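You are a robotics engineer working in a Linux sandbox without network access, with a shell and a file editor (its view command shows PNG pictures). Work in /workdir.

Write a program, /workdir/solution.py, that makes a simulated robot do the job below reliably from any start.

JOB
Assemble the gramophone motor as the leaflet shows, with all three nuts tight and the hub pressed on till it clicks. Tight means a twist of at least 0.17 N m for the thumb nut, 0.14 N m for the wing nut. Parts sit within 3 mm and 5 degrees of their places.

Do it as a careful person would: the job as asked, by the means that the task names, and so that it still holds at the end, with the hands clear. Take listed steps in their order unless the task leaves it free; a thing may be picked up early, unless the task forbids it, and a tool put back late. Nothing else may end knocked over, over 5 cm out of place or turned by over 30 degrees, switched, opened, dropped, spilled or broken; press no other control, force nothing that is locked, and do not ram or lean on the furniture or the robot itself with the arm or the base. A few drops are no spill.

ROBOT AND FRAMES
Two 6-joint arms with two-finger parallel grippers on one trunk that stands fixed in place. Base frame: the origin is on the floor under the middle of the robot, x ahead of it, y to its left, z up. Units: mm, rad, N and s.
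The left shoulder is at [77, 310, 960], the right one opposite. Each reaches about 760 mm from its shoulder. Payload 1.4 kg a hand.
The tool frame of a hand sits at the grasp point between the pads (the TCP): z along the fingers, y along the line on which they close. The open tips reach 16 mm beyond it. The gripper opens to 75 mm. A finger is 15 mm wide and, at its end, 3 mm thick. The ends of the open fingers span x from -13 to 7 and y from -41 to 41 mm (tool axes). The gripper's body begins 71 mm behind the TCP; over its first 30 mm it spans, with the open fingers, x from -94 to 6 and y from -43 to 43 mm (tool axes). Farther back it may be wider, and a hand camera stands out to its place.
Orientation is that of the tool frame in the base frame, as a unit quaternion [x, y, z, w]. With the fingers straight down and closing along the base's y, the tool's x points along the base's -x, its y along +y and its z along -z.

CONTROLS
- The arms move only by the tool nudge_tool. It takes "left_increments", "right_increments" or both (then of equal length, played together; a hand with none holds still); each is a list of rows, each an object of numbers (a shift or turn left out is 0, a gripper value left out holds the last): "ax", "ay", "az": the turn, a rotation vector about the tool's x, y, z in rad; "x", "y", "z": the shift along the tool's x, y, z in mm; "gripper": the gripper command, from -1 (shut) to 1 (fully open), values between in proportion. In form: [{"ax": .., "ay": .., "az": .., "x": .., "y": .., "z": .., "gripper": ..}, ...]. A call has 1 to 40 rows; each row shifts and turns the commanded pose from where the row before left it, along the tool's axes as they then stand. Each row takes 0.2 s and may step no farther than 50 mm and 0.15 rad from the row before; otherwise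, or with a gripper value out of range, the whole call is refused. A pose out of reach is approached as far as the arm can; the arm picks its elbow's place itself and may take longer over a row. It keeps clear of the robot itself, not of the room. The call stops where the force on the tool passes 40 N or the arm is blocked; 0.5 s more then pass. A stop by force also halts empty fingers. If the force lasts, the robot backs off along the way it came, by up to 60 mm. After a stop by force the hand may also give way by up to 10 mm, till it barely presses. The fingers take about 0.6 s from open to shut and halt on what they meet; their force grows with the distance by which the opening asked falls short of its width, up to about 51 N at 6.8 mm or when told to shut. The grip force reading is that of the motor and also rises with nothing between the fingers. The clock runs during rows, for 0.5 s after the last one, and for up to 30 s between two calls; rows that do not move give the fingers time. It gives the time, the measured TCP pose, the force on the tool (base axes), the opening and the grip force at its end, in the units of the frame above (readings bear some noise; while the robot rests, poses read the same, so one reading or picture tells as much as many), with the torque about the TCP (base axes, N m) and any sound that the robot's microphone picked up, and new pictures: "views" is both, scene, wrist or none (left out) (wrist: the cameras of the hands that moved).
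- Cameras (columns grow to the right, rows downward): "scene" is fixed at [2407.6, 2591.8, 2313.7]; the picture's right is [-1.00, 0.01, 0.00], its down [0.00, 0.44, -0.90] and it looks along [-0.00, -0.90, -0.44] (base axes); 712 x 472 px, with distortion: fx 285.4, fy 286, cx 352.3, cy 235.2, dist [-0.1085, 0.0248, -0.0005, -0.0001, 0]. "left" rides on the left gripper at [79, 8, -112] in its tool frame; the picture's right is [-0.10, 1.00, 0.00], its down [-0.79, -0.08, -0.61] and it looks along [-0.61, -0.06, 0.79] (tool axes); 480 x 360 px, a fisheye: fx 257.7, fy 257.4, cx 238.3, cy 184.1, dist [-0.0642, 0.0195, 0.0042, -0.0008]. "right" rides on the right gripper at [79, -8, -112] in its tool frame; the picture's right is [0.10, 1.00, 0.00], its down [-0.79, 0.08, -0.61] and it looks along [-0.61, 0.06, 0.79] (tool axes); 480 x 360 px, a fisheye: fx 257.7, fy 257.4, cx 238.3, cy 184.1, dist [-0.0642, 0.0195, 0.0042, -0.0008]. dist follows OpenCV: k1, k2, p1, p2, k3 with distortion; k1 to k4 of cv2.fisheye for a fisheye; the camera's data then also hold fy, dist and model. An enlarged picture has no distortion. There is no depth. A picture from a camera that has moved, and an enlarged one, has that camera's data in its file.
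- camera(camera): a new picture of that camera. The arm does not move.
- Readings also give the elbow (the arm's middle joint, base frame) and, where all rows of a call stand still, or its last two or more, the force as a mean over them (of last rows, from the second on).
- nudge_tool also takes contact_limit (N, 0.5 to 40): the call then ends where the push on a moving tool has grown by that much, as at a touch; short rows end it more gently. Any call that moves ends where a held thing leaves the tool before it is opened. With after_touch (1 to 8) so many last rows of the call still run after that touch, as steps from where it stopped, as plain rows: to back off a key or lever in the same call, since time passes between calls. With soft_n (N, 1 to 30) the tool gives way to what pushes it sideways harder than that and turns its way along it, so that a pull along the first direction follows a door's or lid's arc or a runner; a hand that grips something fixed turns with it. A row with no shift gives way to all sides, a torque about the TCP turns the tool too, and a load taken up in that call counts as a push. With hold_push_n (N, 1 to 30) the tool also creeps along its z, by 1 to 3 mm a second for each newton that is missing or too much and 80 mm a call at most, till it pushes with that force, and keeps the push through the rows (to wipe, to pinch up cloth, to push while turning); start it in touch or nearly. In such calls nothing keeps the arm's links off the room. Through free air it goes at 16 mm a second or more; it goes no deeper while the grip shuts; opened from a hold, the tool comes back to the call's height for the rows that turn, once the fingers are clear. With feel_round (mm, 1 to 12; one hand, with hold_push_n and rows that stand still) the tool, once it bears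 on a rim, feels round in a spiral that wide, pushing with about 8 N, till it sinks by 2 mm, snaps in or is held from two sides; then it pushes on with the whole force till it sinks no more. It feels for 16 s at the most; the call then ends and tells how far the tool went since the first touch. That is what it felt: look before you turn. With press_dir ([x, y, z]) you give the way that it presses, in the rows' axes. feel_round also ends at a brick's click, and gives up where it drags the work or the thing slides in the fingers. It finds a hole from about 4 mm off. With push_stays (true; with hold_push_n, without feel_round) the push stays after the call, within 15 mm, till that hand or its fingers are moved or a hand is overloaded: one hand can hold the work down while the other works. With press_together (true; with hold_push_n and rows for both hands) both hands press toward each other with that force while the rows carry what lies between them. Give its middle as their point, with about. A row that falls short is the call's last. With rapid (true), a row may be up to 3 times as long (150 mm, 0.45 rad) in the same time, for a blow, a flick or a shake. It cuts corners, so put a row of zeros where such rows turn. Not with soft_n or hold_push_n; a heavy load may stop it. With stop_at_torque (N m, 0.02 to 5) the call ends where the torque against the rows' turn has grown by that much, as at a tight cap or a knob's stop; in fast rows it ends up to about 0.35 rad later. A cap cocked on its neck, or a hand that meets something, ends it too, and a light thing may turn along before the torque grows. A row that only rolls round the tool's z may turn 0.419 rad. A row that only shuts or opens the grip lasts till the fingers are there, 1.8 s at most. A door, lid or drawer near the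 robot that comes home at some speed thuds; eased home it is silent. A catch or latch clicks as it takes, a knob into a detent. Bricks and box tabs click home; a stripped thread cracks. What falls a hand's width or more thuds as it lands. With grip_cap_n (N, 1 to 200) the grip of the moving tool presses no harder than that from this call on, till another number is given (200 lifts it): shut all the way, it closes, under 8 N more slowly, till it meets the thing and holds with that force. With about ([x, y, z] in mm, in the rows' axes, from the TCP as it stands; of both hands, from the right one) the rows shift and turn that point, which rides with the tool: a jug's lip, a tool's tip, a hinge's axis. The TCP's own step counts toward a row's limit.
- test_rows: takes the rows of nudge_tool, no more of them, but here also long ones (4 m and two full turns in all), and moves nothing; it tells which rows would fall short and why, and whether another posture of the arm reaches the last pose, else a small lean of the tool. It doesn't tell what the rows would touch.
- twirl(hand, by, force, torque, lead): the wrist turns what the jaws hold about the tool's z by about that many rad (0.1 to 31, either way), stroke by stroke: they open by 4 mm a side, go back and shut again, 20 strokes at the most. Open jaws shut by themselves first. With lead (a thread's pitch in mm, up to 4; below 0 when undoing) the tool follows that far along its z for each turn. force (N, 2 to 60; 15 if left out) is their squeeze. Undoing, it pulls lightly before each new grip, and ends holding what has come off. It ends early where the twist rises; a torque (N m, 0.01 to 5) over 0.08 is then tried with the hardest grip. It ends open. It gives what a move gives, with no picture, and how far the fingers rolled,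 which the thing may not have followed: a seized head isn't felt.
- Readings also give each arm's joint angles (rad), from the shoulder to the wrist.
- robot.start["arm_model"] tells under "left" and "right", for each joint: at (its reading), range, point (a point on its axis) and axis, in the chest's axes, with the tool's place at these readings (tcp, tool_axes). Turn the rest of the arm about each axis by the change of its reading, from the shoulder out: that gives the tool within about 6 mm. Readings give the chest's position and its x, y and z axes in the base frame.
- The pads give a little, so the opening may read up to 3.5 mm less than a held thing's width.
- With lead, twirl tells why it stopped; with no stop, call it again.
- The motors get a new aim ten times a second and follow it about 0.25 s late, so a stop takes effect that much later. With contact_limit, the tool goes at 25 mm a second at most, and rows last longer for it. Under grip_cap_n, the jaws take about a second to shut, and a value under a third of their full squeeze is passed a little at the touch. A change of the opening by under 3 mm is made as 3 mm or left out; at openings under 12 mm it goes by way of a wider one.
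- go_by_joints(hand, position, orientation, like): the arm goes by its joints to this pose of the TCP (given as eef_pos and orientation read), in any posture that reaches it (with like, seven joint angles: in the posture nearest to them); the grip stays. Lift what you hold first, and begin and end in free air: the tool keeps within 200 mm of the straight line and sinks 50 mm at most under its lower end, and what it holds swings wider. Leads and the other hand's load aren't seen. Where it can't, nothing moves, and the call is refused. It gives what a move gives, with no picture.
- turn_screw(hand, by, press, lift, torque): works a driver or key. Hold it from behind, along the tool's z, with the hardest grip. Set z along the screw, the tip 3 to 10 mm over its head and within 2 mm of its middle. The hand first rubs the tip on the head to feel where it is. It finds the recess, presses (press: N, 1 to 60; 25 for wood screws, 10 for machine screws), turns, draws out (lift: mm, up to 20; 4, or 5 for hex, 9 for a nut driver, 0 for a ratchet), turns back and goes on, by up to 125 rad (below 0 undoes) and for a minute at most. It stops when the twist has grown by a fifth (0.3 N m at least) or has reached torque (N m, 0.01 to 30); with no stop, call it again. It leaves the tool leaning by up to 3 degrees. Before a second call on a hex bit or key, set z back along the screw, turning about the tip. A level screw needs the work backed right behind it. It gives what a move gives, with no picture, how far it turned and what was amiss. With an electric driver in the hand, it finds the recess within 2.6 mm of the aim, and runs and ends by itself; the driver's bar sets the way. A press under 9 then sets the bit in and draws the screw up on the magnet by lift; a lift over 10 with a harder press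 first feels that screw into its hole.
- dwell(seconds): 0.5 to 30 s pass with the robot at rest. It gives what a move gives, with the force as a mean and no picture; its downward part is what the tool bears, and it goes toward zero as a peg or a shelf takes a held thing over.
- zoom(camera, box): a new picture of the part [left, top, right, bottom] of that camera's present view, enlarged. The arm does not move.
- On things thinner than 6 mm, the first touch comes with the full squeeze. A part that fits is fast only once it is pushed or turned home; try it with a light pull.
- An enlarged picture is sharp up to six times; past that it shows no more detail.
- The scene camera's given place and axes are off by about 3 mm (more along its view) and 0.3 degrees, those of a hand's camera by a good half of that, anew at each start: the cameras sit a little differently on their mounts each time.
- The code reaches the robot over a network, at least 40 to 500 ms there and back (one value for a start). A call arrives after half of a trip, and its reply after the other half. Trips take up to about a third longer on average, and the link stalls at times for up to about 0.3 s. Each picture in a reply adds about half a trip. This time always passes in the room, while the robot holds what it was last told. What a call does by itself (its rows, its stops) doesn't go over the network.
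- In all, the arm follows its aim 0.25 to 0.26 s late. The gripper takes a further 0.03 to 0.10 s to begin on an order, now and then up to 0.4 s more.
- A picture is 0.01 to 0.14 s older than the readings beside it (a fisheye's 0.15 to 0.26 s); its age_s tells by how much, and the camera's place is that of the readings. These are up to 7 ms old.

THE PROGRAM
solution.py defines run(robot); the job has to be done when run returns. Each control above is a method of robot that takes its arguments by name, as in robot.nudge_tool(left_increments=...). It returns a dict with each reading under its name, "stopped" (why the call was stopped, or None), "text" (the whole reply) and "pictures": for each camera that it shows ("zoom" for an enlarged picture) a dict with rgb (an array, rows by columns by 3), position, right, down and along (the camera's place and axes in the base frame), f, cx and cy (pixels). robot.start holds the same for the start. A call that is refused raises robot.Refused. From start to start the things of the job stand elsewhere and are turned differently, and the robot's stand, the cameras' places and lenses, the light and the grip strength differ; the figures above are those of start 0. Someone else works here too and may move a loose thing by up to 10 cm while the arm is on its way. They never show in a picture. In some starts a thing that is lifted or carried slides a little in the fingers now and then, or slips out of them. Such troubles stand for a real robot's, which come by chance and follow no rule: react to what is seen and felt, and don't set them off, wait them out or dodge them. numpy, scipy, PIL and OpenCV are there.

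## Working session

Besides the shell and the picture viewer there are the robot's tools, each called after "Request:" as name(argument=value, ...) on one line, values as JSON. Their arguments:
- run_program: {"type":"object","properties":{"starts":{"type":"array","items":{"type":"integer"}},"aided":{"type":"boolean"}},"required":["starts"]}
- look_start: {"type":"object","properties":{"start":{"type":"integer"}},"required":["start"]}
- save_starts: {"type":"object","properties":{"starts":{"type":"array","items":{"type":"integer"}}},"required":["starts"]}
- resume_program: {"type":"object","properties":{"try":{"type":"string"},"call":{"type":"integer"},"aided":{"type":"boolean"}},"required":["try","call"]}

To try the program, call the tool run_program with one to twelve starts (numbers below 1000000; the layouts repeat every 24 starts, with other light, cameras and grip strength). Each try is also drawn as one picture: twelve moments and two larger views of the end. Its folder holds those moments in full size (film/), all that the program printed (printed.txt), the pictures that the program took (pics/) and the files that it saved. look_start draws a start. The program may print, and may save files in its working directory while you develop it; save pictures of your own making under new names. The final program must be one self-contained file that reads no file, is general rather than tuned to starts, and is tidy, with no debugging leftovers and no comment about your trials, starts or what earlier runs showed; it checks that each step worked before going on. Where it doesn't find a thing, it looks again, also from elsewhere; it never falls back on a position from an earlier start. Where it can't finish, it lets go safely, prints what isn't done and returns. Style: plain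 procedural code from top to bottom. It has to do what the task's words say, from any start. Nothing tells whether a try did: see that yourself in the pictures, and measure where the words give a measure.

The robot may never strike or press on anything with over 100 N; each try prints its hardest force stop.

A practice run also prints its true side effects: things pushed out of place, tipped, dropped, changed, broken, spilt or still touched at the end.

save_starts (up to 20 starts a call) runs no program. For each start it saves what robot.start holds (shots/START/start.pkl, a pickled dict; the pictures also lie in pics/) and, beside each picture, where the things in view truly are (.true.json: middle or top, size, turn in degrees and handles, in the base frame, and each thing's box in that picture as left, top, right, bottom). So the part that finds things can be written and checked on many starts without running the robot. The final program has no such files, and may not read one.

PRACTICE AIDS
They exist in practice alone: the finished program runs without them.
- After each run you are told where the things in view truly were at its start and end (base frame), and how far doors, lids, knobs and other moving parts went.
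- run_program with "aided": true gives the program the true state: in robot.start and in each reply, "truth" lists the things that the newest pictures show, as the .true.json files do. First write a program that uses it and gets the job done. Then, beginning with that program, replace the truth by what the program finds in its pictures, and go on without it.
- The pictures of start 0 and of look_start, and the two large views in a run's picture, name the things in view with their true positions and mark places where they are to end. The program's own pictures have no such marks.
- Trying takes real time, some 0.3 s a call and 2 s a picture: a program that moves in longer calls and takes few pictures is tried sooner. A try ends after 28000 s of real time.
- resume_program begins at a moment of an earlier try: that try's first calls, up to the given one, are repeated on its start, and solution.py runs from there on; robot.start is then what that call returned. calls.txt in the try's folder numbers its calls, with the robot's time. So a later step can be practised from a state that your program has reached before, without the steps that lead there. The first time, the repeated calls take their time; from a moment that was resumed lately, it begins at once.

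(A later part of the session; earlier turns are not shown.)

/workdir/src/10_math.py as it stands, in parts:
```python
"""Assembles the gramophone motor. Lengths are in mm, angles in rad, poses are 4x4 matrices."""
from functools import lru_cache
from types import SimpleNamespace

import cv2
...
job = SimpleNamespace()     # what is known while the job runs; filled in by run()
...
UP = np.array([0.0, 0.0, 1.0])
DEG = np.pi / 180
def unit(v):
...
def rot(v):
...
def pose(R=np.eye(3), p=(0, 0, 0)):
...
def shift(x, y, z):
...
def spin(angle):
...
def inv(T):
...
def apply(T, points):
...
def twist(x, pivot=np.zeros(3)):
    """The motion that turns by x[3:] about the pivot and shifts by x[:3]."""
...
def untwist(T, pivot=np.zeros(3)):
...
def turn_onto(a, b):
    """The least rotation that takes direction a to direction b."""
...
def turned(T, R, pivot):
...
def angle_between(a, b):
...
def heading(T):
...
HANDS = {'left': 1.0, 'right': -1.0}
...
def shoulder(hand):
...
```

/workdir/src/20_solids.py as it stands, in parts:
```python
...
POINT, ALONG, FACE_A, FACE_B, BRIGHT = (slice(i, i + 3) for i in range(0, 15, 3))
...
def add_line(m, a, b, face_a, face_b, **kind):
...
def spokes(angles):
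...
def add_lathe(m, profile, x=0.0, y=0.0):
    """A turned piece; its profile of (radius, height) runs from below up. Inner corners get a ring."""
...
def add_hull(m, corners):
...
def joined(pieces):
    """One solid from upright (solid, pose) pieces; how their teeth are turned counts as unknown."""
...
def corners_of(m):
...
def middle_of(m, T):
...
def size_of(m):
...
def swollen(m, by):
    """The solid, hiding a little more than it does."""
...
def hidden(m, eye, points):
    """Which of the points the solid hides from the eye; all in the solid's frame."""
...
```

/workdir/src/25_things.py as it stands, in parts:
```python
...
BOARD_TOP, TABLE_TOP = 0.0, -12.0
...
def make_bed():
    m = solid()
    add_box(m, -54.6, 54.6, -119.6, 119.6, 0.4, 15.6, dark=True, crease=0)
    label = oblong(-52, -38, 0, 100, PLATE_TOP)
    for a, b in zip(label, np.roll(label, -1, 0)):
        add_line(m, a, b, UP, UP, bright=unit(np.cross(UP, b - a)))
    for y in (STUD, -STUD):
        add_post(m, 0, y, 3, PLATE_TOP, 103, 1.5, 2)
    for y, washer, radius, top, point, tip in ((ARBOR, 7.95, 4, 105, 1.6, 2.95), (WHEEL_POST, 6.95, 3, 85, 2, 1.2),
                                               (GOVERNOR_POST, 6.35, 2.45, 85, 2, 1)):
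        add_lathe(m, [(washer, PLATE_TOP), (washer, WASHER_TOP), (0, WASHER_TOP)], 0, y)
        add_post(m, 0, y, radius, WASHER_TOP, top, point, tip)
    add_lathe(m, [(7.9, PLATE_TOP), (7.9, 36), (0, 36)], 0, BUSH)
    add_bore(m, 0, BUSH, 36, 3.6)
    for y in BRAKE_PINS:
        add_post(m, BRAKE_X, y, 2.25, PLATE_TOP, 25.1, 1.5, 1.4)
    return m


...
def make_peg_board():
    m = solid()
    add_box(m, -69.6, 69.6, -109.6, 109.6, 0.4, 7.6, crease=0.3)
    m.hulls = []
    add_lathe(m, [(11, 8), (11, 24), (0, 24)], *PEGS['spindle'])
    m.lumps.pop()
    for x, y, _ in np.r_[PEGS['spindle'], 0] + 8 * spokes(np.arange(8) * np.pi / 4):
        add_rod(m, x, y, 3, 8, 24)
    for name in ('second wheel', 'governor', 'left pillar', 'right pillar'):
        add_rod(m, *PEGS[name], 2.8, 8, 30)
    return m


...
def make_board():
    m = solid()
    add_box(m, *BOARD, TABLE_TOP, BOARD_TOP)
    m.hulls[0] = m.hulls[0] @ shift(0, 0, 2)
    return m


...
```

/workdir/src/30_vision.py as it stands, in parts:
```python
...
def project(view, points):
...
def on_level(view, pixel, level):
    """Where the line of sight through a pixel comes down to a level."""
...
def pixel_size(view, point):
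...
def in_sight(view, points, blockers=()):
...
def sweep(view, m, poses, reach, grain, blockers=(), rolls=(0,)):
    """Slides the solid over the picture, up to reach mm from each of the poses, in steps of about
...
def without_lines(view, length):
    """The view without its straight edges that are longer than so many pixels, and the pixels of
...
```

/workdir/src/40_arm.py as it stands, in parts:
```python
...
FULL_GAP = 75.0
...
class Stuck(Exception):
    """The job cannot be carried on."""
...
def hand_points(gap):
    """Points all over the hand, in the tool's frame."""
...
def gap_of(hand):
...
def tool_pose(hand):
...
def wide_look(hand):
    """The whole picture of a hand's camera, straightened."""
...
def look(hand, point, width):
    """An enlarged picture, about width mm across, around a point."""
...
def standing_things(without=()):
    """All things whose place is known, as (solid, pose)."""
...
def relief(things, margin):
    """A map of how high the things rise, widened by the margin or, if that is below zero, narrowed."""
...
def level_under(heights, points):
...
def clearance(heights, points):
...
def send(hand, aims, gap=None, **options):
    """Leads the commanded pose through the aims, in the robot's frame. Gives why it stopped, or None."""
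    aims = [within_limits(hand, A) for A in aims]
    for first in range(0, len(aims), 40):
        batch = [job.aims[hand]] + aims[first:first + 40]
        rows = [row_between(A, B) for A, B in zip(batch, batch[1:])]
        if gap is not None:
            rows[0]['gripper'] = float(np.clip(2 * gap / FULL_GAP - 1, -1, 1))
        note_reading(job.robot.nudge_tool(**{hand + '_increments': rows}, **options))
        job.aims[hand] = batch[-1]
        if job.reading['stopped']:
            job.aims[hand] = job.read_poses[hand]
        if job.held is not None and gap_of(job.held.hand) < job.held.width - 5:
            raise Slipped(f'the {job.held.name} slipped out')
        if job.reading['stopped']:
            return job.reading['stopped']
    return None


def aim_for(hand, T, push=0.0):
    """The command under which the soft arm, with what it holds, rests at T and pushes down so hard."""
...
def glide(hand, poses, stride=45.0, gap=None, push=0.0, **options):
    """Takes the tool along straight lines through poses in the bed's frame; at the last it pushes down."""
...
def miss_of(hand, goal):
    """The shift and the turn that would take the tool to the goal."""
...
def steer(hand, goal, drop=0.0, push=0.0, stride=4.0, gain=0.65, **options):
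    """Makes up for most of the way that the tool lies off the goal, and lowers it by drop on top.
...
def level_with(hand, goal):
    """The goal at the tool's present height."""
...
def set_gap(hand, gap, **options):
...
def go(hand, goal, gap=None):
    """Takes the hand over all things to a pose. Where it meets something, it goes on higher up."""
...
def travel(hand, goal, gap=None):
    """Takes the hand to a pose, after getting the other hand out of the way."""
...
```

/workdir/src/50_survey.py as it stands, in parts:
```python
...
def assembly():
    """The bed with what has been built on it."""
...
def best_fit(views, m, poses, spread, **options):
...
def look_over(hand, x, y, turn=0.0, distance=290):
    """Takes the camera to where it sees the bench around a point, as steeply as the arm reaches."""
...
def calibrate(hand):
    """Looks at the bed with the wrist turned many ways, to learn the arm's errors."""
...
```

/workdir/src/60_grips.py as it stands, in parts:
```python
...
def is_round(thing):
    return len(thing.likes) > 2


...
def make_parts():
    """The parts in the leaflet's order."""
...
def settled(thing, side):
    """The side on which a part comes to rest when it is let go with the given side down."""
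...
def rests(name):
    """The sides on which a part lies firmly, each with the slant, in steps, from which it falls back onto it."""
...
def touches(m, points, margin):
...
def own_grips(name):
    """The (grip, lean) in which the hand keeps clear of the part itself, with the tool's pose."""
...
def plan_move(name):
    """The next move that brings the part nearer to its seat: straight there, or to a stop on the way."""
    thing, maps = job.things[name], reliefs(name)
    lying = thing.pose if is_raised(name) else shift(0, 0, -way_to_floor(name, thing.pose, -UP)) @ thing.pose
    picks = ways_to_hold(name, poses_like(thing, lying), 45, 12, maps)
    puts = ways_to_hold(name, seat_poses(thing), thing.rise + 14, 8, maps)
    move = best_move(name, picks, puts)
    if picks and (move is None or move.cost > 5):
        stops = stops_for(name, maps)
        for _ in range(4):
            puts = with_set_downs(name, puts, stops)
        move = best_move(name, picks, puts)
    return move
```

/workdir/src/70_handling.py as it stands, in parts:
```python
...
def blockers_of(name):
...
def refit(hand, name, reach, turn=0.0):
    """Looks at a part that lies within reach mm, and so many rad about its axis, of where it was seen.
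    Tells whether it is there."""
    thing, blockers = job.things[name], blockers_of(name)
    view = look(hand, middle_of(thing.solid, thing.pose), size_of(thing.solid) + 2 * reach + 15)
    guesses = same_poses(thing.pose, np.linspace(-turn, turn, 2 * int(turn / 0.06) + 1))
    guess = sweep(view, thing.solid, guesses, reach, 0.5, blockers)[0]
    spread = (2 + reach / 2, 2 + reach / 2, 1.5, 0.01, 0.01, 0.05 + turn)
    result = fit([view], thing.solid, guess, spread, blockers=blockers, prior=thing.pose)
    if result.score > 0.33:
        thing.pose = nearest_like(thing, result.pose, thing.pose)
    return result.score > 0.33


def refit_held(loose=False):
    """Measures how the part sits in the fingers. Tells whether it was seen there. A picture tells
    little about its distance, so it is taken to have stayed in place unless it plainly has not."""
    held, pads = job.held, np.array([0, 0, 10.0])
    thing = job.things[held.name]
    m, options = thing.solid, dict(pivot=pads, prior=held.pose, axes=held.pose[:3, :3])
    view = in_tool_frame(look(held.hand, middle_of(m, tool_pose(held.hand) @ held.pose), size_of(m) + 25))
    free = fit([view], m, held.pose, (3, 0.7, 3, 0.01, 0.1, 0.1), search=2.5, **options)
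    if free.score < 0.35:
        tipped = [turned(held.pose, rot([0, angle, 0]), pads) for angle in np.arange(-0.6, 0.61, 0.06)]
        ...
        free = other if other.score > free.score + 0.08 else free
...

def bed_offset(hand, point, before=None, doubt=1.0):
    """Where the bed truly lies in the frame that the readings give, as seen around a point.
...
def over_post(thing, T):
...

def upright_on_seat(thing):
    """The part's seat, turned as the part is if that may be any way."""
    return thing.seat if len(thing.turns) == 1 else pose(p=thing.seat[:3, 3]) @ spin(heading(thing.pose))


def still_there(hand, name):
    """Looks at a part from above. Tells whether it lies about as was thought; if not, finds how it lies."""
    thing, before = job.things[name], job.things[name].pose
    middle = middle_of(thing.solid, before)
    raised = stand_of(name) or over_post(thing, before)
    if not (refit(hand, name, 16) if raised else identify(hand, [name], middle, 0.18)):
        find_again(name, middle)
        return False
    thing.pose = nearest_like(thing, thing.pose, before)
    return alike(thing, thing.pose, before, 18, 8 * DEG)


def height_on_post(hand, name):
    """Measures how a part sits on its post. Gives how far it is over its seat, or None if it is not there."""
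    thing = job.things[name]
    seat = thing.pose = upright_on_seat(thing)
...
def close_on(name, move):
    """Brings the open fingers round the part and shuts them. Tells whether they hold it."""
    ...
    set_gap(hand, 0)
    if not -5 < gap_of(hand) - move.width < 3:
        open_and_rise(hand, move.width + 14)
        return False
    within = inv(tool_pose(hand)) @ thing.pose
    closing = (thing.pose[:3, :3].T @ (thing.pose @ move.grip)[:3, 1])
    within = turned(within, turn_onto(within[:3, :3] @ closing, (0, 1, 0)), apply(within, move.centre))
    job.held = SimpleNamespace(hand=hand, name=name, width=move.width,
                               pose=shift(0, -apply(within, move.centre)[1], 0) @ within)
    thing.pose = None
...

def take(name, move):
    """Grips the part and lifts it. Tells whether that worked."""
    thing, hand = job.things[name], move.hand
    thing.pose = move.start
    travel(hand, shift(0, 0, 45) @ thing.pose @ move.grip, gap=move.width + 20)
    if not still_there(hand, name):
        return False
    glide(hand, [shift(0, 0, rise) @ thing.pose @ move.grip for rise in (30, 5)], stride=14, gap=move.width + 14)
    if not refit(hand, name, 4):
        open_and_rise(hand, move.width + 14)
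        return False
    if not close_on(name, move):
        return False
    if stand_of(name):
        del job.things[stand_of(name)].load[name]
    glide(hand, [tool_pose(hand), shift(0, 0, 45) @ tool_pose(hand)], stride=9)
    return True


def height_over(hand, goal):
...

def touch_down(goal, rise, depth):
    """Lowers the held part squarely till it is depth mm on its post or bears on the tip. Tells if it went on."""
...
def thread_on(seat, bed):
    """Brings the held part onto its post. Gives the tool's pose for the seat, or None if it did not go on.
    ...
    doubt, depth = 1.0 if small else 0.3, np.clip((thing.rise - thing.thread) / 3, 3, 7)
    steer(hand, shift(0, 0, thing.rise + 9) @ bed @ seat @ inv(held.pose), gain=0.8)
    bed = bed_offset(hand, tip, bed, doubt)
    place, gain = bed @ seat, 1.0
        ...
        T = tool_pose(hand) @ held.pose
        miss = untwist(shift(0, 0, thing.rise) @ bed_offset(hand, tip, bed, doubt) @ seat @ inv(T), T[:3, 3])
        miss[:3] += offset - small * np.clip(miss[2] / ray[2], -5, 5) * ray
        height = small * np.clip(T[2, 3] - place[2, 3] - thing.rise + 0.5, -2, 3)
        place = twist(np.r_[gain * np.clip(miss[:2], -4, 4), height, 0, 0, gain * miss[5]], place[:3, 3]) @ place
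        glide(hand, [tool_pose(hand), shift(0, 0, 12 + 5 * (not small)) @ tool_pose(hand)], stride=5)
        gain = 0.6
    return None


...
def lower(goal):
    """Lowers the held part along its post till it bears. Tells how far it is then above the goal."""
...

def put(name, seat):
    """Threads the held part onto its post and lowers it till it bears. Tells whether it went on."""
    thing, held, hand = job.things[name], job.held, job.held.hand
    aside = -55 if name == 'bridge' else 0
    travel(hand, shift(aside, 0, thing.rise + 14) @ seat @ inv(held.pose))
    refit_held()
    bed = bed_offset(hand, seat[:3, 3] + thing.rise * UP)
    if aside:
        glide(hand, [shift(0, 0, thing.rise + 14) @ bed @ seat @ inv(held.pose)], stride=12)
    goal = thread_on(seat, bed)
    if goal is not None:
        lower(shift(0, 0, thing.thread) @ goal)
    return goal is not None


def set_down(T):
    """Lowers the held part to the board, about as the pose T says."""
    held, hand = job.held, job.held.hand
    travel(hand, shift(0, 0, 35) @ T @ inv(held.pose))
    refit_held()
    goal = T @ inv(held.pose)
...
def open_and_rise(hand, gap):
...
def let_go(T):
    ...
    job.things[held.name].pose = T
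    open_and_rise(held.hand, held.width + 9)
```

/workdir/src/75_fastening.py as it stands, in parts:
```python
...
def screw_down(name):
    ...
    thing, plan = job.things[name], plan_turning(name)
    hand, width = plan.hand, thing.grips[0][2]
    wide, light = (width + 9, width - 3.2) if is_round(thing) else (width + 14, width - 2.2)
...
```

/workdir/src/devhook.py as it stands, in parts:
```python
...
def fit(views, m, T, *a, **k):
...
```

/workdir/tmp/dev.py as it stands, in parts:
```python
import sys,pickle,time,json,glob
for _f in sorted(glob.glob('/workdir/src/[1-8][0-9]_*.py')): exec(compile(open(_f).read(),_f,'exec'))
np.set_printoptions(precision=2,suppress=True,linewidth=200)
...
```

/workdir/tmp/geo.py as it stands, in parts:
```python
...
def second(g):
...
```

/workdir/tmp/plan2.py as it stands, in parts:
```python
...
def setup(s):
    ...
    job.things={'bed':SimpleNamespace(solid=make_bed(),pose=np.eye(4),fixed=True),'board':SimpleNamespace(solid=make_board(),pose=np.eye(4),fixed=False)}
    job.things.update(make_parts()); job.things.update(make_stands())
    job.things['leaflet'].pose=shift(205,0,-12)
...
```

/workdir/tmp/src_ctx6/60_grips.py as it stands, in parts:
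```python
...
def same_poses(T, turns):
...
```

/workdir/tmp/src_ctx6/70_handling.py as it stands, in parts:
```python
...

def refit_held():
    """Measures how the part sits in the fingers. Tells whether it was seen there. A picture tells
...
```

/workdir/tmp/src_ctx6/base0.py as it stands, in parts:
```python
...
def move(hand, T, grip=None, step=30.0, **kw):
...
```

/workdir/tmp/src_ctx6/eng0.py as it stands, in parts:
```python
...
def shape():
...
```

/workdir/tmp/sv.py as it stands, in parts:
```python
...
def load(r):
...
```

```bash
cd /workdir && cat > src/55_finding.py <<'E'


# ---------------------------------------------------------------- finding things

BENCH = (-182.0, 330.0, -480.0, 480.0)
LOOKOUTS = [(65, -260), (-110, -230), (-110, -30), (140, 80), (170, 280), (10, 270), (-110, 220), (-110, 30),
            (-90, -370), (-90, 370), (140, -90), (200, -330), (90, 400)]
PLATES = ('board', 'bed', 'peg board', 'bridge rest', 'bridge')      # a part may fall on top of these
SURE, LIKELY, POSSIBLE = 0.42, 0.24, 0.15                            # merits of a fit


def find_stand(name):
    """Finds the leaflet, the peg board or the bridge's rest, with the parts that are on it."""
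    stand = job.things[name]
    group = joined([(stand.solid, np.eye(4))] + [(job.things[part].solid, T) for part, T in stand.load.items()])
    x, y, level = stand.region
    guesses = [shift(x + dx, y + dy, level) @ spin(yaw) for dx in (-70, 0, 70) for dy in (-70, 0, 70)
               for yaw in np.arange(-15, 16, 3) * DEG]
    for turn, dx, dy in ((0, 0, 0), (0.5, -40, 0), (-0.5, 0, 60), (0, -60, -60)):
        look_over(stand.hand, stand.lookout[0] + dx, stand.lookout[1] + dy, turn, stand.lookout[2])
        view = wide_look(stand.hand)
        spread, blockers = (20, 20, 3, 0.01, 0.01, 0.1), [(assembly(), np.eye(4))]
        found = [grounded_at(view, T, level) for T in sweep(view, group, guesses, 50, 2.5, blockers)[:6]]
        result = best_fit([view], group, found, spread, search=6, blockers=blockers)
        result = fit([view], group, grounded_at(view, result.pose, level), spread, search=3, blockers=blockers)
        if result.score > 0.4:
            stand.pose = grounded_at(view, result.pose, level)
            for part, T in stand.load.items():
                job.things[part].pose = stand.pose @ T
            return True
    return False


def grounded_at(view, T, level):
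    """The upright pose on a level that looks most like T."""
    return pose(p=on_level(view, project(view, T[:3, 3]), level)) @ spin(heading(T))


def known_shapes(margin, without=(), plates=True):
    """The things whose place is known, swollen by a margin; with their flat tops or without."""
    shapes = []
    for name, thing in job.things.items():
        if thing.pose is not None and name not in ('board', *without):
            m = swollen(thing.solid, margin)
            m.hulls = m.hulls[1:] if name in PLATES and not plates else m.hulls
            shapes.append((m, thing.pose))
    return shapes


def odd_spots(view, on_plates):
    """Places on the bench that show edges of more than one direction and are not a known thing's,
    the plainest first."""
    step = 2.0
    grid = np.stack(np.meshgrid(np.arange(*BENCH[:2], step), np.arange(*BENCH[2:], step), BOARD_TOP, indexing='ij'), -1)[:, :, 0]
    pixels = project(view, grid).astype(np.float32)
    free = (np.linalg.norm(grid - view.camera[:3, 3], axis=2) < 430) & (cv2.remap(view.keep, pixels, None, cv2.INTER_NEAREST) > 0)
    free[free] = in_sight(view, grid[free], known_shapes(3, plates=not on_plates))
    free = cv2.erode(free.astype(np.uint8), np.ones((5, 5)))
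    plan = cv2.remap(np.log(view.smooth + 30), pixels, None, cv2.INTER_LINEAR)
    gx, gy = (cv2.Sobel(plan, -1, dx, 1 - dx, scale=0.125) * free[..., None] for dx in (1, 0))
    xx, xy, yy = (cv2.GaussianBlur(product.sum(2), (0, 0), 4) for product in (gx * gx, gx * gy, gy * gy))
    odd = np.sqrt(np.maximum((xx + yy) / 2 - np.hypot((xx - yy) / 2, xy), 0))
    peaks = (odd == cv2.dilate(odd, np.ones((13, 13)))) & (odd > 0.07)
    corners = np.vstack([on_level(view, project(view, apply(T, corners_of(m))), BOARD_TOP) for m, T in standing_things()])
    apart = np.linalg.norm(grid[peaks][:, None] - corners, axis=2).min(1)
    return grid[peaks][np.argsort(-odd[peaks] * np.clip(apart / 20, 0.3, 1))]


def floors_for(names):
    """Two reliefs of the other things: a part that lies on them keeps over the first and meets the second."""
    return [relief(standing_things(['unexplored', *names]), margin) for margin in (-7, 4)]


def way_to_floor(m, T, ray, floors):
    """How far the solid has to move along the ray to neither stick in the floor nor hang over it."""
    steps = np.arange(-60, 60, 0.5)
    points = apply(T, np.vstack([corners_of(m), m.edges[::8, POINT]])) + steps[:, None, None] * ray
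    steps = steps[(clearance(floors[0], points) > -0.3) & (clearance(floors[1], points) < 0.3)]
    return min(steps, key=abs, default=60.0)


def nearest_like(thing, A, B):
    """Of the poses in which a part looks as at A, the one that is turned least from B."""
    A = max((A @ like for like in thing.likes), key=lambda T: np.trace(T[:3, :3].T @ B[:3, :3]))
    return pose(turn_onto(B[:3, 2], A[:3, 2]) @ B[:3, :3], A[:3, 3]) if is_round(thing) else A


def alike(thing, A, B, distance, angle):
    if np.linalg.norm(middle_of(thing.solid, A) - middle_of(thing.solid, B)) > distance:
        return False
    return np.linalg.norm(untwist(nearest_like(thing, A, B) @ inv(B))[3:]) < angle


def candidates(view, name, middle, any_way, floors):
    """Poses around a point in which the part's outline suits the picture: as it was last seen and as
    it lies on a level floor or, with any_way, tipped over a step and turned any way."""
    thing, blockers, found = job.things[name], blockers_of(name), []
    m, ray, size = thing.solid, unit(middle - view.camera[:3, 3]), size_of(thing.solid)

    def add(turns, count, **options):
        poses = [pose(R, middle - middle_of(m, pose(R))) for R in turns]
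        poses = sweep(view, m, poses, 14 + size / 3, size / 55, blockers, **options)
        found.extend(islice((T for T in poses if not any(alike(thing, T, other, 5, 0.25) for other in found)), count))

    if not any_way:
        if thing.pose is not None:
            add([thing.pose[:3, :3]], 1)
        for side, _ in rests(name):
            count = 1 if is_round(thing) and abs(side[2]) > 0.99 else int(max(36, size / 2))
            add([rot(2 * np.pi * i / count * UP) @ turn_onto(side, -UP) for i in range(count)], 1)
        return found
    around = spokes(np.arange(24) * np.pi / 12)
    uphill = level_under(floors[1], middle + (size / 3 + 14) * around) @ around
    if is_round(thing) and np.linalg.norm(uphill) > 10:
        for flat in (0, np.pi):
            add([rot((flat + tilt) * unit(np.cross(uphill, UP))) for tilt in np.arange(10, 70, 4) * DEG], 2)
    if is_round(thing):
        sides = spokes(np.arange(0.1, np.pi, 0.17))[:, [1, 2, 0]]
    else:
        levels = (np.arange(120) + 0.5) / 60 - 1
        sides = spokes(np.arange(120) * 2.4) * np.sqrt(1 - levels ** 2)[:, None] + np.outer(levels, UP)
    add([turn_onto(side, -ray) for side in sides], 3 if is_round(thing) else 5, rolls=np.arange(30) * np.pi / 15)
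    return found


def rested(view, name, T, floors):
    """Fits of a part near the pose T: as it is, and settled on a side. The merit counts how likely it lies so."""
    thing, blockers, results = job.things[name], blockers_of(name), []
    m, middle, side = thing.solid, middle_of(thing.solid, T), settled(thing, -T[2, :3])
    ray, uneven = unit(middle - view.camera[:3, 3]), np.ptp(level_under(floors[1], apply(T, corners_of(m)))) > 5
    ways = [(T, 0.15, -0.05 if uneven else -0.2)]
    if angle_between(side, -T[2, :3]) < 0.5:
        flat = turned(T, turn_onto(T[:3, :3] @ side, -UP), middle)
        ways.append((flat, 0.01, 0) if abs(side[2]) > 0.99 else (flat, 0.03, -0.02))
    for start, tilt, bonus in ways:
        result = fit([view], m, start, (8, 8, 8, tilt, tilt, 0.2), search=1.5, blockers=blockers)
        step = way_to_floor(m, result.pose, ray, floors)
        result.pose, result.name = pose(p=np.clip(0.6 * step, -5, 5) * ray) @ result.pose, name
        result.merit = result.score + bonus - 0.03 * (T[2, 2] < -0.5) - (step / 45) ** 2
        results.append(result)
    return results


def recognise(view, names, spot):
    """The best fit of any of the named parts that lies at the spot, or None.
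    A fit counts for less where it leaves edges close around it unexplained."""
    eye, floors, results = view.camera[:3, 3], floors_for(names), []
    coarse = np.indices(np.array(view.keep.shape[::-1]) // 4).reshape(2, -1).T * 4 + 1.5
    clear = in_sight(view, on_level(view, coarse, TABLE_TOP - 5), known_shapes(2, names, plates=False))
    view.keep = view.keep * cv2.resize(clear.reshape(view.keep.shape[1] // 4, -1).T.astype(np.float32), view.keep.shape[::-1])
    view, pixels = without_lines(view, max(42, *(job.things[name].longest + 12 for name in names)) / pixel_size(view, spot))
    marks = on_level(view, pixels, TABLE_TOP - 5)
    marks = marks[in_sight(view, marks, known_shapes(4, names))]
    sight_line = on_level(view, project(view, spot), np.arange(min(eye[2] - 60, 120), TABLE_TOP, -1.0)[:, None])
    for any_way in (False, True):
        for name in names:
            m = job.things[name].solid
            middle = sight_line[np.argmax(sight_line[:, 2] - level_under(floors[0], sight_line) < min(size_of(m) / 6, 15))]
            for T in candidates(view, name, middle, any_way, floors):
                rough = fit([view], m, T, (10, 10, 8, 0.3, 0.3, 0.3), search=size_of(m) / 25, blockers=blockers_of(name))
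                for result in rested(view, name, rough.pose, floors) if rough.score > 0.2 else []:
                    back = inv(result.pose)
                    inner, outer = (hidden(swollen(m, by), apply(back, eye), apply(back, marks)) for by in (3.5, 14))
                    result.merit -= 0.6 * (outer & ~inner).sum() / (outer.sum() + 20)
                    result.middle = middle_of(m, result.pose)
                    if not any(touches(other, apply(inv(at), [result.middle]), 2) for other, at in known_shapes(0, names)):
                        results.append(result)
        if any(result.merit > SURE + 0.06 for result in results):
            break
    return max(results, key=lambda result: result.merit, default=None)


def identify(hand, names, spot):
    """Looks closely at a spot. Gives the fit of the named part that may lie there, or None."""
    result = recognise(look(hand, spot, max(size_of(job.things[name].solid) for name in names) + 45), names, spot)
    return result if result is not None and result.merit > POSSIBLE else None


def nearer_hand(x, y):
    return min(HANDS, key=lambda hand: np.hypot(*apply(job.bases[hand], shoulder(hand))[:2] - (x, y)))


def second_look(names, point, turn):
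    """Looks at a point from close by, turned so far from the arm's direction. Gives what is seen, or None."""
    hand = nearer_hand(*point[:2])
    look_over(hand, *point[:2], turn * HANDS[hand], 200)
    result = identify(hand, names, point)
    return result if result is not None and result.merit > LIKELY else None


def search(names, lookouts, on_plates):
    """Looks for loose parts from one lookout after another, and then from other sides. What is not
    plain at first sight is looked at again."""
    for turn, distance in ((0, 290), (0.7, 250), (-0.7, 250)):
        looked_at = np.zeros((0, 3))
        for x, y in lookouts:
            hand, doubts = nearer_hand(x, y), []
            look_over(hand, x, y, turn, distance)
            view = wide_look(hand)
            for spot in odd_spots(view, on_plates)[:8]:
                fresh = (np.linalg.norm(looked_at - spot, axis=1) < 14).sum() < 2
                if unknown(names) and fresh and in_sight(view, spot[None], known_shapes(8, plates=not on_plates))[0]:
                    looked_at, result = np.vstack([looked_at, spot]), identify(hand, unknown(names), spot)
                    if result is not None and result.merit > SURE:
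                        job.things[result.name].pose = result.pose
                    elif result is not None and all(np.linalg.norm(result.middle - other.middle) > 15 for other in doubts):
                        doubts.append(result)
            for doubt in sorted(doubts, key=lambda doubt: -doubt.merit):
                if unknown(names) and not any(touches(m, apply(inv(T), [doubt.middle]), 2) for m, T in known_shapes(0)):
                    result = second_look(unknown(names), doubt.middle, 0.6 - turn)
                    if result is not None and (result.merit > SURE or np.linalg.norm(result.middle - doubt.middle) < 15):
                        job.things[result.name].pose = result.pose
            if not unknown(names):
                return
    raise Stuck('not found: ' + ', '.join(unknown(names)))


def unknown(names):
    return [name for name in names if job.things[name].pose is None]


def stand_of(name):
    return next((stand for stand in job.stands if name in job.things[stand].load), None)


def find_again(name, point):
    """Finds a part that is missed, beginning around the point where it was last known to be."""
    thing, stand = job.things[name], stand_of(name)
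    if stand is not None:
        before = job.things[stand].pose
        if find_stand(stand) and np.linalg.norm(untwist(inv(before) @ job.things[stand].pose) * [1, 1, 1, 0, 0, 100]) > 12:
            return
        del job.things[stand].load[name]
    thing.pose = None
    around = [point[:2] + way for way in ((0, 0), (-70, 0), (0, 80), (0, -80))]
    search([name], around + sorted(LOOKOUTS, key=lambda place: np.linalg.norm(place - point[:2])), on_plates=True)


def survey():
    """Learns the arms' errors and where everything lies."""
    for hand in HANDS:
        calibrate(hand)
        for name in job.stands:
            if job.things[name].hand == hand and not find_stand(name):
                raise Stuck(f'the {name} was not found')
    search(unknown(job.parts), LOOKOUTS, on_plates=False)
    del job.things['unexplored']
    left, right = job.things['left thumb nut'], job.things['right thumb nut']
    left.pose, right.pose = sorted([left.pose, right.pose], key=lambda T: -T[1, 3])


E
python3 - <<'E'
def sub(p,a,b,n=1):
    p='/workdir/src/'+p; s=open(p).read(); assert s.count(a)>=1,(p,a); open(p,'w').write(s.replace(a,b))
sub('10_math.py','from functools import lru_cache\n','from functools import lru_cache\nfrom itertools import islice\n')
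sub('25_things.py','''        add_line(m, a, b, UP, UP, bright=unit(np.cross(UP, b - a)))
''','''        add_line(m, a, b, UP, UP, bright=unit(np.cross(UP, b - a)))
    add_hull(m, np.vstack([label - 2 * UP, label - UP]))
''')
sub('25_things.py','''    m.hulls = []
    add_lathe(m, [(11, 8)''','''    m.hulls[0] = m.hulls[0] @ shift(0, 0, 2)
    add_lathe(m, [(11, 8)''')
sub('60_grips.py','''    lying = thing.pose if is_raised(name) else shift(0, 0, -way_to_floor(name, thing.pose, -UP)) @ thing.pose
''','''    lying = thing.pose
    if not is_raised(name):
        lying = shift(0, 0, np.clip(way_to_floor(thing.solid, lying, UP, floors_for([name])), -15, 15)) @ lying
''')
sub('70_handling.py','same_poses(thing.pose, np.linspace(-turn, turn, 2 * int(turn / 0.06) + 1))','[thing.pose @ spin(angle) for angle in np.linspace(-turn, turn, 2 * int(turn / 0.06) + 1)]')
sub('70_handling.py','len(thing.turns)','len(thing.likes)')
sub('80_job.py','len(thing.turns)','len(thing.likes)')
sub('75_fastening.py','thing.grips[0][2]','thing.grips[0].width')
sub('70_handling.py','''def upright_on_seat(thing):''','''def is_raised(name):
    """Tells whether the part is on its stand or on its post."""
    return stand_of(name) is not None or over_post(job.things[name], job.things[name].pose)


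def upright_on_seat(thing):''')
E
cat > tmp/r1.py <<'E'
exec(open('/workdir/tmp/dev.py').read())
job.things=make_parts()
for n,t in job.things.items():
    t0=time.time(); print(n,[(s.round(2).tolist(),int(np.degrees(angle_between(s,-UP))),k) for s,k in rests(n)],len(own_grips(n)),f'{time.time()-t0:.1f}')
E
OMP_NUM_THREADS=1 python3 tmp/r1.py
```

```text
barrel [([0.0, 0.0, -1.0], 0, 6), ([0.0, 0.0, 1.0], 179, 6), ([-0.15, -0.95, 0.28], 106, 1)] 111 0.1
spindle [([0.85, 0.43, 0.29], 107, 6), ([0.72, 0.11, -0.69], 46, 1)] 87 0.1
second wheel [([0.0, -0.0, 1.0], 179, 2), ([0.1, 0.62, 0.78], 141, 2), ([-0.14, 0.88, -0.46], 62, 6), ([0.0, 0.0, -1.0], 0, 1)] 101 0.1
governor [([0.97, -0.15, -0.21], 77, 6), ([-0.0, 0.0, 1.0], 179, 6)] 106 0.1
brake [([-1.0, 0.0, 0.06], 93, 6), ([1.0, -0.0, -0.1], 84, 6), ([0.0, 0.97, 0.23], 103, 4), ([-0.0, -0.97, 0.23], 103, 4), ([0.0, -0.0, -1.0], 0, 2), ([-0.0, -0.0, 1.0], 179, 0)] 141 0.1
left pillar [([0.99, 0.16, -0.0], 90, 6), ([0.0, 0.0, -1.0], 0, 1)] 72 0.0
right pillar [([0.99, 0.16, -0.0], 90, 6), ([0.0, 0.0, -1.0], 0, 1)] 72 0.0
bridge [([-0.0, -0.0, -1.0], 0, 6), ([-0.25, -0.02, 0.97], 165, 6), ([0.82, -0.0, 0.57], 125, 0), ([1.0, 0.0, 0.0], 90, 0), ([-1.0, 0.0, -0.0], 90, 0)] 92 0.1
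left thumb nut [([-0.0, 0.0, 1.0], 179, 6), ([0.0, -0.0, -1.0], 0, 6), ([-0.89, -0.45, -0.0], 90, 2)] 72 0.0
right thumb nut [([-0.0, 0.0, 1.0], 179, 6), ([0.0, -0.0, -1.0], 0, 6), ([-0.89, -0.45, -0.0], 90, 2)] 72 0.0
pawl [([0.11, 0.99, -0.0], 90, 6), ([0.18, -0.98, 0.0], 90, 6), ([-0.0, -0.0, -1.0], 0, 6), ([0.0, -0.0, 1.0], 179, 6)] 288 0.1
ratchet [([0.0, -0.0, 1.0], 179, 6), ([0.0, 0.0, -1.0], 0, 6), ([-0.99, 0.16, 0.0], 90, 0)] 72 0.0
wing nut [([-0.99, 0.16, 0.0], 90, 3), ([-0.85, 0.0, 0.53], 122, 0), ([0.0, 0.0, -1.0], 0, 6), ([-0.0, -0.0, 1.0], 179, 0)] 144 0.1
hub [([0.0, 0.0, -1.0], 0, 5), ([0.44, -0.07, 0.89], 153, 3), ([-0.49, 0.49, -0.72], 44, 0)] 94 0.1
```

```bash
cd /workdir && cat > tmp/moved.py <<'E'
import pickle,glob,sys,numpy as np
for d in sorted(sum([glob.glob(f'/workdir/runs/{a}*') for a in sys.argv[1:]],[])):
    try: L=pickle.load(open(d+'/log.pkl','rb'))['pics']
    except Exception as e: continue
    last={}; out=[]
    for p in L:
        if 'truth' not in p or not isinstance(p['truth'],list): continue
        for t in p['truth']:
            if t['name'] in ('pillar','thumb nut'): continue
            c=np.array(t['centre']); n=t['name']
            if n in last and np.linalg.norm(c-last[n][0])>8 and abs(c[2]-last[n][0][2])<13 and c[2]<800+20*(n=='motor bed') and not p.get('held'): out.append(f"{n}@{last[n][1]}-{p['call']} {last[n][0]}->{c}")
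            last[n]=(c,p['call'])
    print(d.split('/')[-1],out)
E
python3 tmp/moved.py 03 02; python3 -c "
import json
t=json.load(open('/workdir/shots/4/pics/000_left.true.json'))
for x in t['things']: print(x)
print([k for k in t])"
```

```text
020_start1 []
021_start1 []
022_start1 []
023_start1 []
024_start1 []
025_start1 []
026_start1 []
027_start1 []
028_start1 []
029_start1 []
030_start17 []
030_start22 []
031_start16 []
031_start4 []
034_start13 []
034_start2 []
034_start5 []
034_start8 []
035_start26 ['second wheel@128-138 [ 570. -270.  788.]->[ 454. -215.  778.]', 'motor bridge@284-293 [475. 183. 771.]->[528.  92. 759.]']
035_start28 []
035_start29 []
035_start32 []
035_start37 ['speed brake@261-271 [435. -95. 808.]->[437. -95. 798.]']
035_start41 ['governor@143-152 [ 570. -300.  789.]->[ 554. -140.  781.]']
035_start43 ['speed brake@205-215 [432. -97. 808.]->[436. -95. 798.]']
035_start47 ['speed brake@203-212 [438. -96. 807.]->[436. -95. 798.]']
{'name': 'spring barrel', 'centre': [651.0, 140.0, 763.0], 'size': [70.0, 70.0, 32.0], 'yaw': -109.0, 'tilt': 12, 'foot_top_z': [738.0, 788.0], 'box': [263, 252, 298, 266]}
{'name': 'second wheel', 'centre': [570.0, -320.0, 788.0], 'size': [54.0, 54.0, 56.0], 'yaw': -90.0, 'tilt': 0, 'foot_top_z': [760.0, 816.0], 'box': [63, 248, 87, 276]}
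{'name': 'turntable spindle', 'centre': [570.0, -470.0, 805.0], 'size': [42.0, 42.0, 90.0], 'yaw': -90.0, 'tilt': 0, 'foot_top_z': [760.0, 850.0], 'box': [24, 249, 50, 284]}
{'name': 'governor', 'centre': [570.0, -400.0, 789.0], 'size': [32.0, 32.0, 58.0], 'yaw': -90.0, 'tilt': 0, 'foot_top_z': [760.0, 818.0], 'box': [42, 248, 64, 276]}
{'name': 'speed brake', 'centre': [497.0, -460.0, 790.0], 'size': [38.0, 23.0, 61.0], 'yaw': -90.0, 'tilt': 0, 'foot_top_z': [760.0, 821.0], 'box': [14, 226, 38, 256]}
{'name': 'pillar', 'centre': [490.0, -335.0, 791.0], 'size': [16.0, 16.0, 62.0], 'yaw': -90.0, 'tilt': 0, 'foot_top_z': [760.0, 822.0], 'box': [43, 225, 65, 254]}
{'name': 'pillar', 'centre': [490.0, -395.0, 791.0], 'size': [16.0, 16.0, 62.0], 'yaw': -90.0, 'tilt': 0, 'foot_top_z': [760.0, 822.0], 'box': [27, 225, 49, 254]}
{'name': 'motor bridge', 'centre': [475.0, 133.0, 771.0], 'size': [232.0, 40.0, 19.0], 'yaw': -90.0, 'tilt': 0, 'foot_top_z': [762.0, 781.0], 'box': [207, 193, 308, 224]}
{'name': 'pawl', 'centre': [341.0, -98.0, 757.0], 'size': [12.0, 26.0, 10.0], 'yaw': -80.0, 'tilt': 0, 'foot_top_z': [752.0, 762.0], 'box': [118, 142, 129, 161]}
{'name': 'ratchet wheel', 'centre': [542.0, 34.0, 756.0], 'size': [37.0, 37.0, 8.0], 'yaw': 171.0, 'tilt': 0, 'foot_top_z': [752.0, 760.0], 'box': [214, 228, 236, 244]}
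{'name': 'thumb nut', 'centre': [422.0, -470.0, 759.0], 'size': [24.0, 24.0, 14.0], 'yaw': 100.0, 'tilt': 0, 'foot_top_z': [752.0, 766.0], 'box': [8, 204, 17, 215]}
{'name': 'thumb nut', 'centre': [398.0, -413.0, 759.0], 'size': [24.0, 24.0, 14.0], 'yaw': -27.0, 'tilt': 0, 'foot_top_z': [752.0, 766.0], 'box': [16, 193, 25, 205]}
{'name': 'wing nut', 'centre': [390.0, 159.0, 760.0], 'size': [42.0, 16.0, 22.0], 'yaw': 77.0, 'tilt': 90, 'foot_top_z': [752.0, 768.0], 'box': [278, 151, 302, 167]}
{'name': 'turntable hub', 'centre': [587.0, -78.0, 768.0], 'size': [48.0, 48.0, 32.0], 'yaw': 28.0, 'tilt': 0, 'foot_top_z': [752.0, 784.0], 'box': [179, 252, 186, 268]}
{'name': 'bridge rest', 'centre': [475.0, 133.0, 757.0], 'size': [170.0, 60.0, 10.0], 'yaw': -90.0, 'tilt': 0, 'foot_top_z': [752.0, 762.0], 'box': [225, 194, 233, 202]}
{'name': 'motor bed', 'centre': [465.0, -135.0, 804.0], 'size': [240.0, 110.0, 105.0], 'yaw': -90.0, 'tilt': 0, 'foot_top_z': [752.0, 857.0], 'box': [64, 183, 197, 269]}
['time_s', 'things']
```

```bash
cd /workdir && grep -h "lowered" runs/035*/printed.txt | awk '{print $NF}' | sort -n | tr '\n' ' '; cat > tmp/ed.py <<'E'
def sub(p,a,b):
    p='/workdir/src/'+p; s=open(p).read(); assert s.count(a)==1,(p,s.count(a),a); open(p,'w').write(s.replace(a,b))
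def subfn(p,name,new):
    import re
    p='/workdir/src/'+p; s=open(p).read()
    m=re.search(r'^def '+name+r'\(.*?(?=\n\n\n|\n*\Z)',s,re.S|re.M); assert m,name
    open(p,'w').write(s[:m.start()]+new.strip('\n')+s[m.end():])
E
python3 - <<'E'
exec(open('/workdir/tmp/ed.py').read())
f='70_handling.py'
sub(f,'def refit_held(loose=False):','def refit_held():')
subfn(f,'still_there','''
def still_there(hand, name):
    """Looks at a part from above. Tells whether it lies about as was thought; if not, finds how it lies."""
    thing, before = job.things[name], job.things[name].pose
    middle = middle_of(thing.solid, before)
    if is_raised(name):
        seen = refit(hand, name, 16)
    else:
        result = identify(hand, [name], middle)
        seen = result is not None and (result.merit > LIKELY or alike(thing, result.pose, before, 10, 10 * DEG))
        thing.pose = nearest_like(thing, result.pose, before) if seen else before
    if not seen:
        find_again(name, middle)
    return seen and alike(thing, thing.pose, before, 18, 9 * DEG)
''')
sub(f,'''    if not -5 < gap_of(hand) - move.width < 3:
        open_and_rise(hand, move.width + 14)
        return False
''','''    if not -min(5, move.width / 2) < gap_of(hand) - move.width < 3:
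        return False
''')
sub(f,'''name=name, width=move.width,
''','''name=name, width=move.width, gap=gap_of(hand),
''')
subfn(f,'take','''
def take(name, move):
    """Grips the part and lifts it. Tells whether that worked."""
    thing, hand, gap = job.things[name], move.hand, move.width + 14
    thing.pose = move.start
    travel(hand, thing.pose @ move.grip @ shift(0, 0, -48), gap=min(gap + 6, FULL_GAP))
    if not still_there(hand, name):
        return False
    approach = (30, 5 if gap < FULL_GAP else move.bite + 6)
    glide(hand, [thing.pose @ move.grip @ shift(0, 0, -back) for back in approach], stride=14, gap=gap)
    if not (refit(hand, name, 4) and close_on(name, move)):
        thing.failures.append(thing.pose @ move.grip)
        open_and_leave(hand, gap)
        return False
    if stand_of(name):
        del job.things[stand_of(name)].load[name]
    glide(hand, [tool_pose(hand), shift(0, 0, 45) @ tool_pose(hand)], stride=9)
    return True
''')
subfn(f,'touch_down','''
def slack_of(hand):
    """How far the command lies under the one that would just hold the tool where it is."""
    return (aim_for(hand, tool_pose(hand)) - job.aims[hand])[2, 3]


def touch_down(goal, rise, depth):
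    """Lowers the held part squarely till it is depth mm on its post or bears on something. Tells if it went on."""
    hand = job.held.hand
    for _ in range(6):
        steer(hand, level_with(hand, goal), drop=np.clip(height_over(hand, goal) - rise - 2.5, 0.3, 6))
        if slack_of(hand) > 14:
            return False
        if np.linalg.norm(miss_of(hand, goal)[:2]) < 0.7 and height_over(hand, goal) < rise + 5:
            break
    steer(hand, level_with(hand, goal), drop=np.clip(height_over(hand, goal) - rise + depth, 3, 12), push=1.5, stride=3)
    if rise - depth < height_over(hand, goal) < rise - 1.2:
        steer(hand, tool_pose(hand), push=1.5, stride=3)
    return height_over(hand, goal) < rise - depth
''')
sub(f,'''    steer(hand, shift(0, 0, thing.rise + 9) @ bed @ seat @ inv(held.pose), gain=0.8)
''','''    above = shift(0, 0, thing.rise + 9) @ bed @ seat @ inv(held.pose)
    if np.linalg.norm(miss_of(hand, above)[:2]) > 3 and height_over(hand, above) > 7:
        steer(hand, level_with(hand, above), gain=0.8)
    steer(hand, above, gain=0.8)
''')
sub(f,'''        miss = untwist(shift(0, 0, thing.rise) @ bed_offset(hand, tip, bed, doubt) @ seat @ inv(T), T[:3, 3])
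        miss[:3] += offset - small * np.clip(miss[2] / ray[2], -5, 5) * ray
        height = small * np.clip(T[2, 3] - place[2, 3] - thing.rise + 0.5, -2, 3)
        place = twist(np.r_[gain * np.clip(miss[:2], -4, 4), height, 0, 0, gain * miss[5]], place[:3, 3]) @ place
        glide(hand, [tool_pose(hand), shift(0, 0, 12 + 5 * (not small)) @ tool_pose(hand)], stride=5)
        gain = 0.6
''','''        miss = untwist(shift(0, 0, thing.rise) @ bed_offset(hand, tip, bed, doubt) @ seat @ inv(T), T[:3, 3])
        if miss[2] > -8:
            miss[:3] += offset - small * np.clip(miss[2] / ray[2], -5, 5) * ray
            height = small * np.clip(T[2, 3] - place[2, 3] - thing.rise + 0.5, -2, 3)
            place = twist(np.r_[gain * np.clip(miss[:2], -4, 4), height, 0, 0, gain * miss[5]], place[:3, 3]) @ place
            gain = 0.6
        glide(hand, [tool_pose(hand), shift(0, 0, 12 + 5 * (not small)) @ tool_pose(hand)], stride=5)
''')
subfn(f,'put','''
def put(name, seat):
    """Threads the held part onto its post and lowers it till it bears. Tells whether it may be let go."""
    thing, held, hand = job.things[name], job.held, job.held.hand
    aside = -55 if name == 'bridge' else 0
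    hand_there = apply(seat @ inv(held.pose), hand_points(gap_of(hand)))
    over = max(thing.rise + 14, 6 - clearance(relief(standing_things(), 8), hand_there))
    travel(hand, shift(aside, 0, over) @ seat @ inv(held.pose))
    refit_held()
    bed = bed_offset(hand, seat[:3, 3] + thing.rise * UP)
    if aside:
        glide(hand, [shift(0, 0, over) @ bed @ seat @ inv(held.pose)], stride=12)
    goal = thread_on(seat, bed)
    if goal is None:
        return False
    if lower(shift(0, 0, thing.thread) @ goal) < max(3.5, thing.rise - thing.thread - 15):
        return True
    glide(hand, [tool_pose(hand), shift(0, 0, over) @ goal], stride=6)
    return False
''')
subfn(f,'open_and_rise','''
def open_and_leave(hand, gap):
    """Eases the hand, sets the fingers and draws them back along their length."""
    glide(hand, [tool_pose(hand)], stride=15)
    set_gap(hand, gap)
    glide(hand, [tool_pose(hand) @ shift(0, 0, -48)], stride=10)
''')
sub(f,'open_and_rise(held.hand','open_and_leave(held.hand')
sub('75_fastening.py','open_and_rise','open_and_leave')
sub('80_job.py','open_and_rise','open_and_leave')
sub('40_arm.py','''gap_of(job.held.hand) < job.held.width - 5:''','''(gap_of(job.held.hand) < job.held.gap - 3 or 'left the tool' in str(job.reading['stopped'])):''')
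E
sed -i 's/^    job.things.update(make_parts()); job.things.update(make_stands())$/    job.things.update(make_parts()); job.things.update(make_stands()); job.stands=list(make_stands())/' tmp/plan2.py
(OMP_NUM_THREADS=1 python3 tmp/plan2.py 0 1 2 3 4 5 6 7 8 9 10 11 > tmp/p_a.txt 2>&1 &  OMP_NUM_THREADS=1 python3 tmp/plan2.py 12 13 14 15 16 17 18 19 20 21 22 23 > tmp/p_b.txt 2>&1; wait); cat tmp/p_a.txt tmp/p_b.txt | sed 's/turn [^|]*|//g'
```

```text
-2.6 -1.6 -1.4 -1.3 -1.2 -0.9 -0.9 -0.9 -0.8 -0.7 -0.7 -0.7 -0.7 -0.7 -0.7 -0.6 -0.6 -0.5 -0.5 -0.4 -0.4 -0.3 -0.3 -0.3 -0.3 -0.3 -0.2 -0.2 -0.2 -0.2 -0.2 -0.1 -0.1 -0.1 -0.1 -0.0 -0.0 0.0 0.0 0.0 0.1 0.1 0.1 0.1 0.1 0.1 0.1 0.1 0.2 0.2 0.2 0.2 0.2 0.3 0.3 0.4 0.4 0.5 0.5 0.6 0.7 0.7 0.7 0.7 0.8 0.8 0.8 1.0 1.1 1.4 1.5 5.2 59.6 0 -35.0 18s   pawl l4.5(-5,-5) | ratche l4.2(40,40) | wing n r9.8(10,10) l5.2(45,-45) | turn l90/12/4.8
1 -35.0 14s barrel l5.5(35,35) l1.1(20,20) |   pawl l5.4(0,0) r2.4(15,15) | wing n NONE |  hub l2.8(40,40)
2 -85.0 11s barrel l2.5(25,25) | bridge l3.0(35,35) |   pawl r3.2(10,10) | ratche l2.8(30,30) | wing n l5.2(40,-50) | turn r104/12/5.7
3 -35.0 10s   pawl r4.6(20,20) | ratche NONE | wing n l5.7(-25,65) | turn l90/12/4.8
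4 -135.0 8s barrel l6.3(38,40) r1.0(10,10) | bridge l4.1(40,40) |   ratche l2.6(30,30) | wing n l4.6(40,-50) |  hub r2.6(35,35)
5 -85.0 18s bridge l3.0(35,35) |   pawl l5.3(10,10) r2.0(10,10) | wing n r9.7(10,10) l5.3(45,-45) |  hub l2.7(40,40)
6 15.0 16s Lpilla r3.4(35,35) |   pawl NONE | ratche l3.5(40,40) | wing n r11.3(25,15) l5.2(40,-50) | turn l104/12/5.7
7 -35.0 6s   pawl NONE | ratche l3.7(40,40) | wing n l4.8(40,-50) |  hub l2.8(40,40)
8 -35.0 13s Lthumb l13.0(45,-35) l4.5(-35,55) |   pawl l2.7(20,20) | wing n r9.4(20,-40) r1.4(20,20) | turn l90/12/4.8
9 -35.0 11s   pawl r2.9(20,20) | ratche NONE | wing n r5.1(-30,60) | turn l90/12/4.8
10 -35.0 6s   pawl NONE | wing n NONE | turn l90/12/4.8
11 15.0 9s barrel l5.4(35,35) l0.8(15,15) | Lpilla r3.4(35,35) |   pawl l4.2(-5,-5) | wing n l4.3(40,-50) | turn l104/12/5.7
12 -85.0 9s barrel l6.0(33,40) r1.0(15,15) | bridge l3.0(35,35) |   pawl r4.1(5,5) | wing n NONE |  hub l2.9(40,40)
13 -35.0 5s   ratche l3.0(35,35) | wing n l4.8(-35,55) | turn l90/12/4.8
14 15.0 22s Lpilla r3.4(35,35) |   pawl l5.6(5,5) | ratche l4.4(40,40) | wing n r10.1(15,15) l5.2(40,-50) | turn l104/12/5.7
15 -35.0 14s barrel l5.6(35,35) l1.1(20,20) |   pawl r2.8(15,15) | wing n l5.5(30,-60) |  hub r2.9(40,40)
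16 65.0 14s brake r2.5(25,25) | Lpilla l2.7(40,40) |   pawl l4.0(0,0) | wing n l10.5(10,10) l5.7(40,-50) | turn l104/12/5.7
17 -35.0 12s  Rthumb r2.9(16,-35) |  pawl r11.6(50,40) l2.7(20,20) | ratche l4.7(27,50) | wing n r5.4(45,-45) | turn l90/12/4.8
18 65.0 5s brake r2.5(25,25) | Lpilla l2.7(40,40) |   wing n l4.4(40,-50) | turn l104/12/5.7
19 -35.0 11s   pawl r3.3(25,25) | wing n r5.0(45,-45) |  hub l2.6(35,35)
20 -85.0 7s bridge l3.0(35,35) |   ratche l5.5(45,45) | wing n r3.0(-39,35) |  hub r2.5(35,35)
21 -35.0 17s   pawl NONE | wing n r11.8(2,-25) r6.4(-25,65) |  hub l2.7(40,40)
22 -35.0 16s   pawl r8.6(-35,55) | ratche l5.0(27,50) | wing n r9.4(39,-35) l1.2(25,25) |  hub r2.9(40,40)
23 -35.0 11s   pawl r3.6(15,15) | wing n r5.1(-35,55) | turn l90/12/4.8
```

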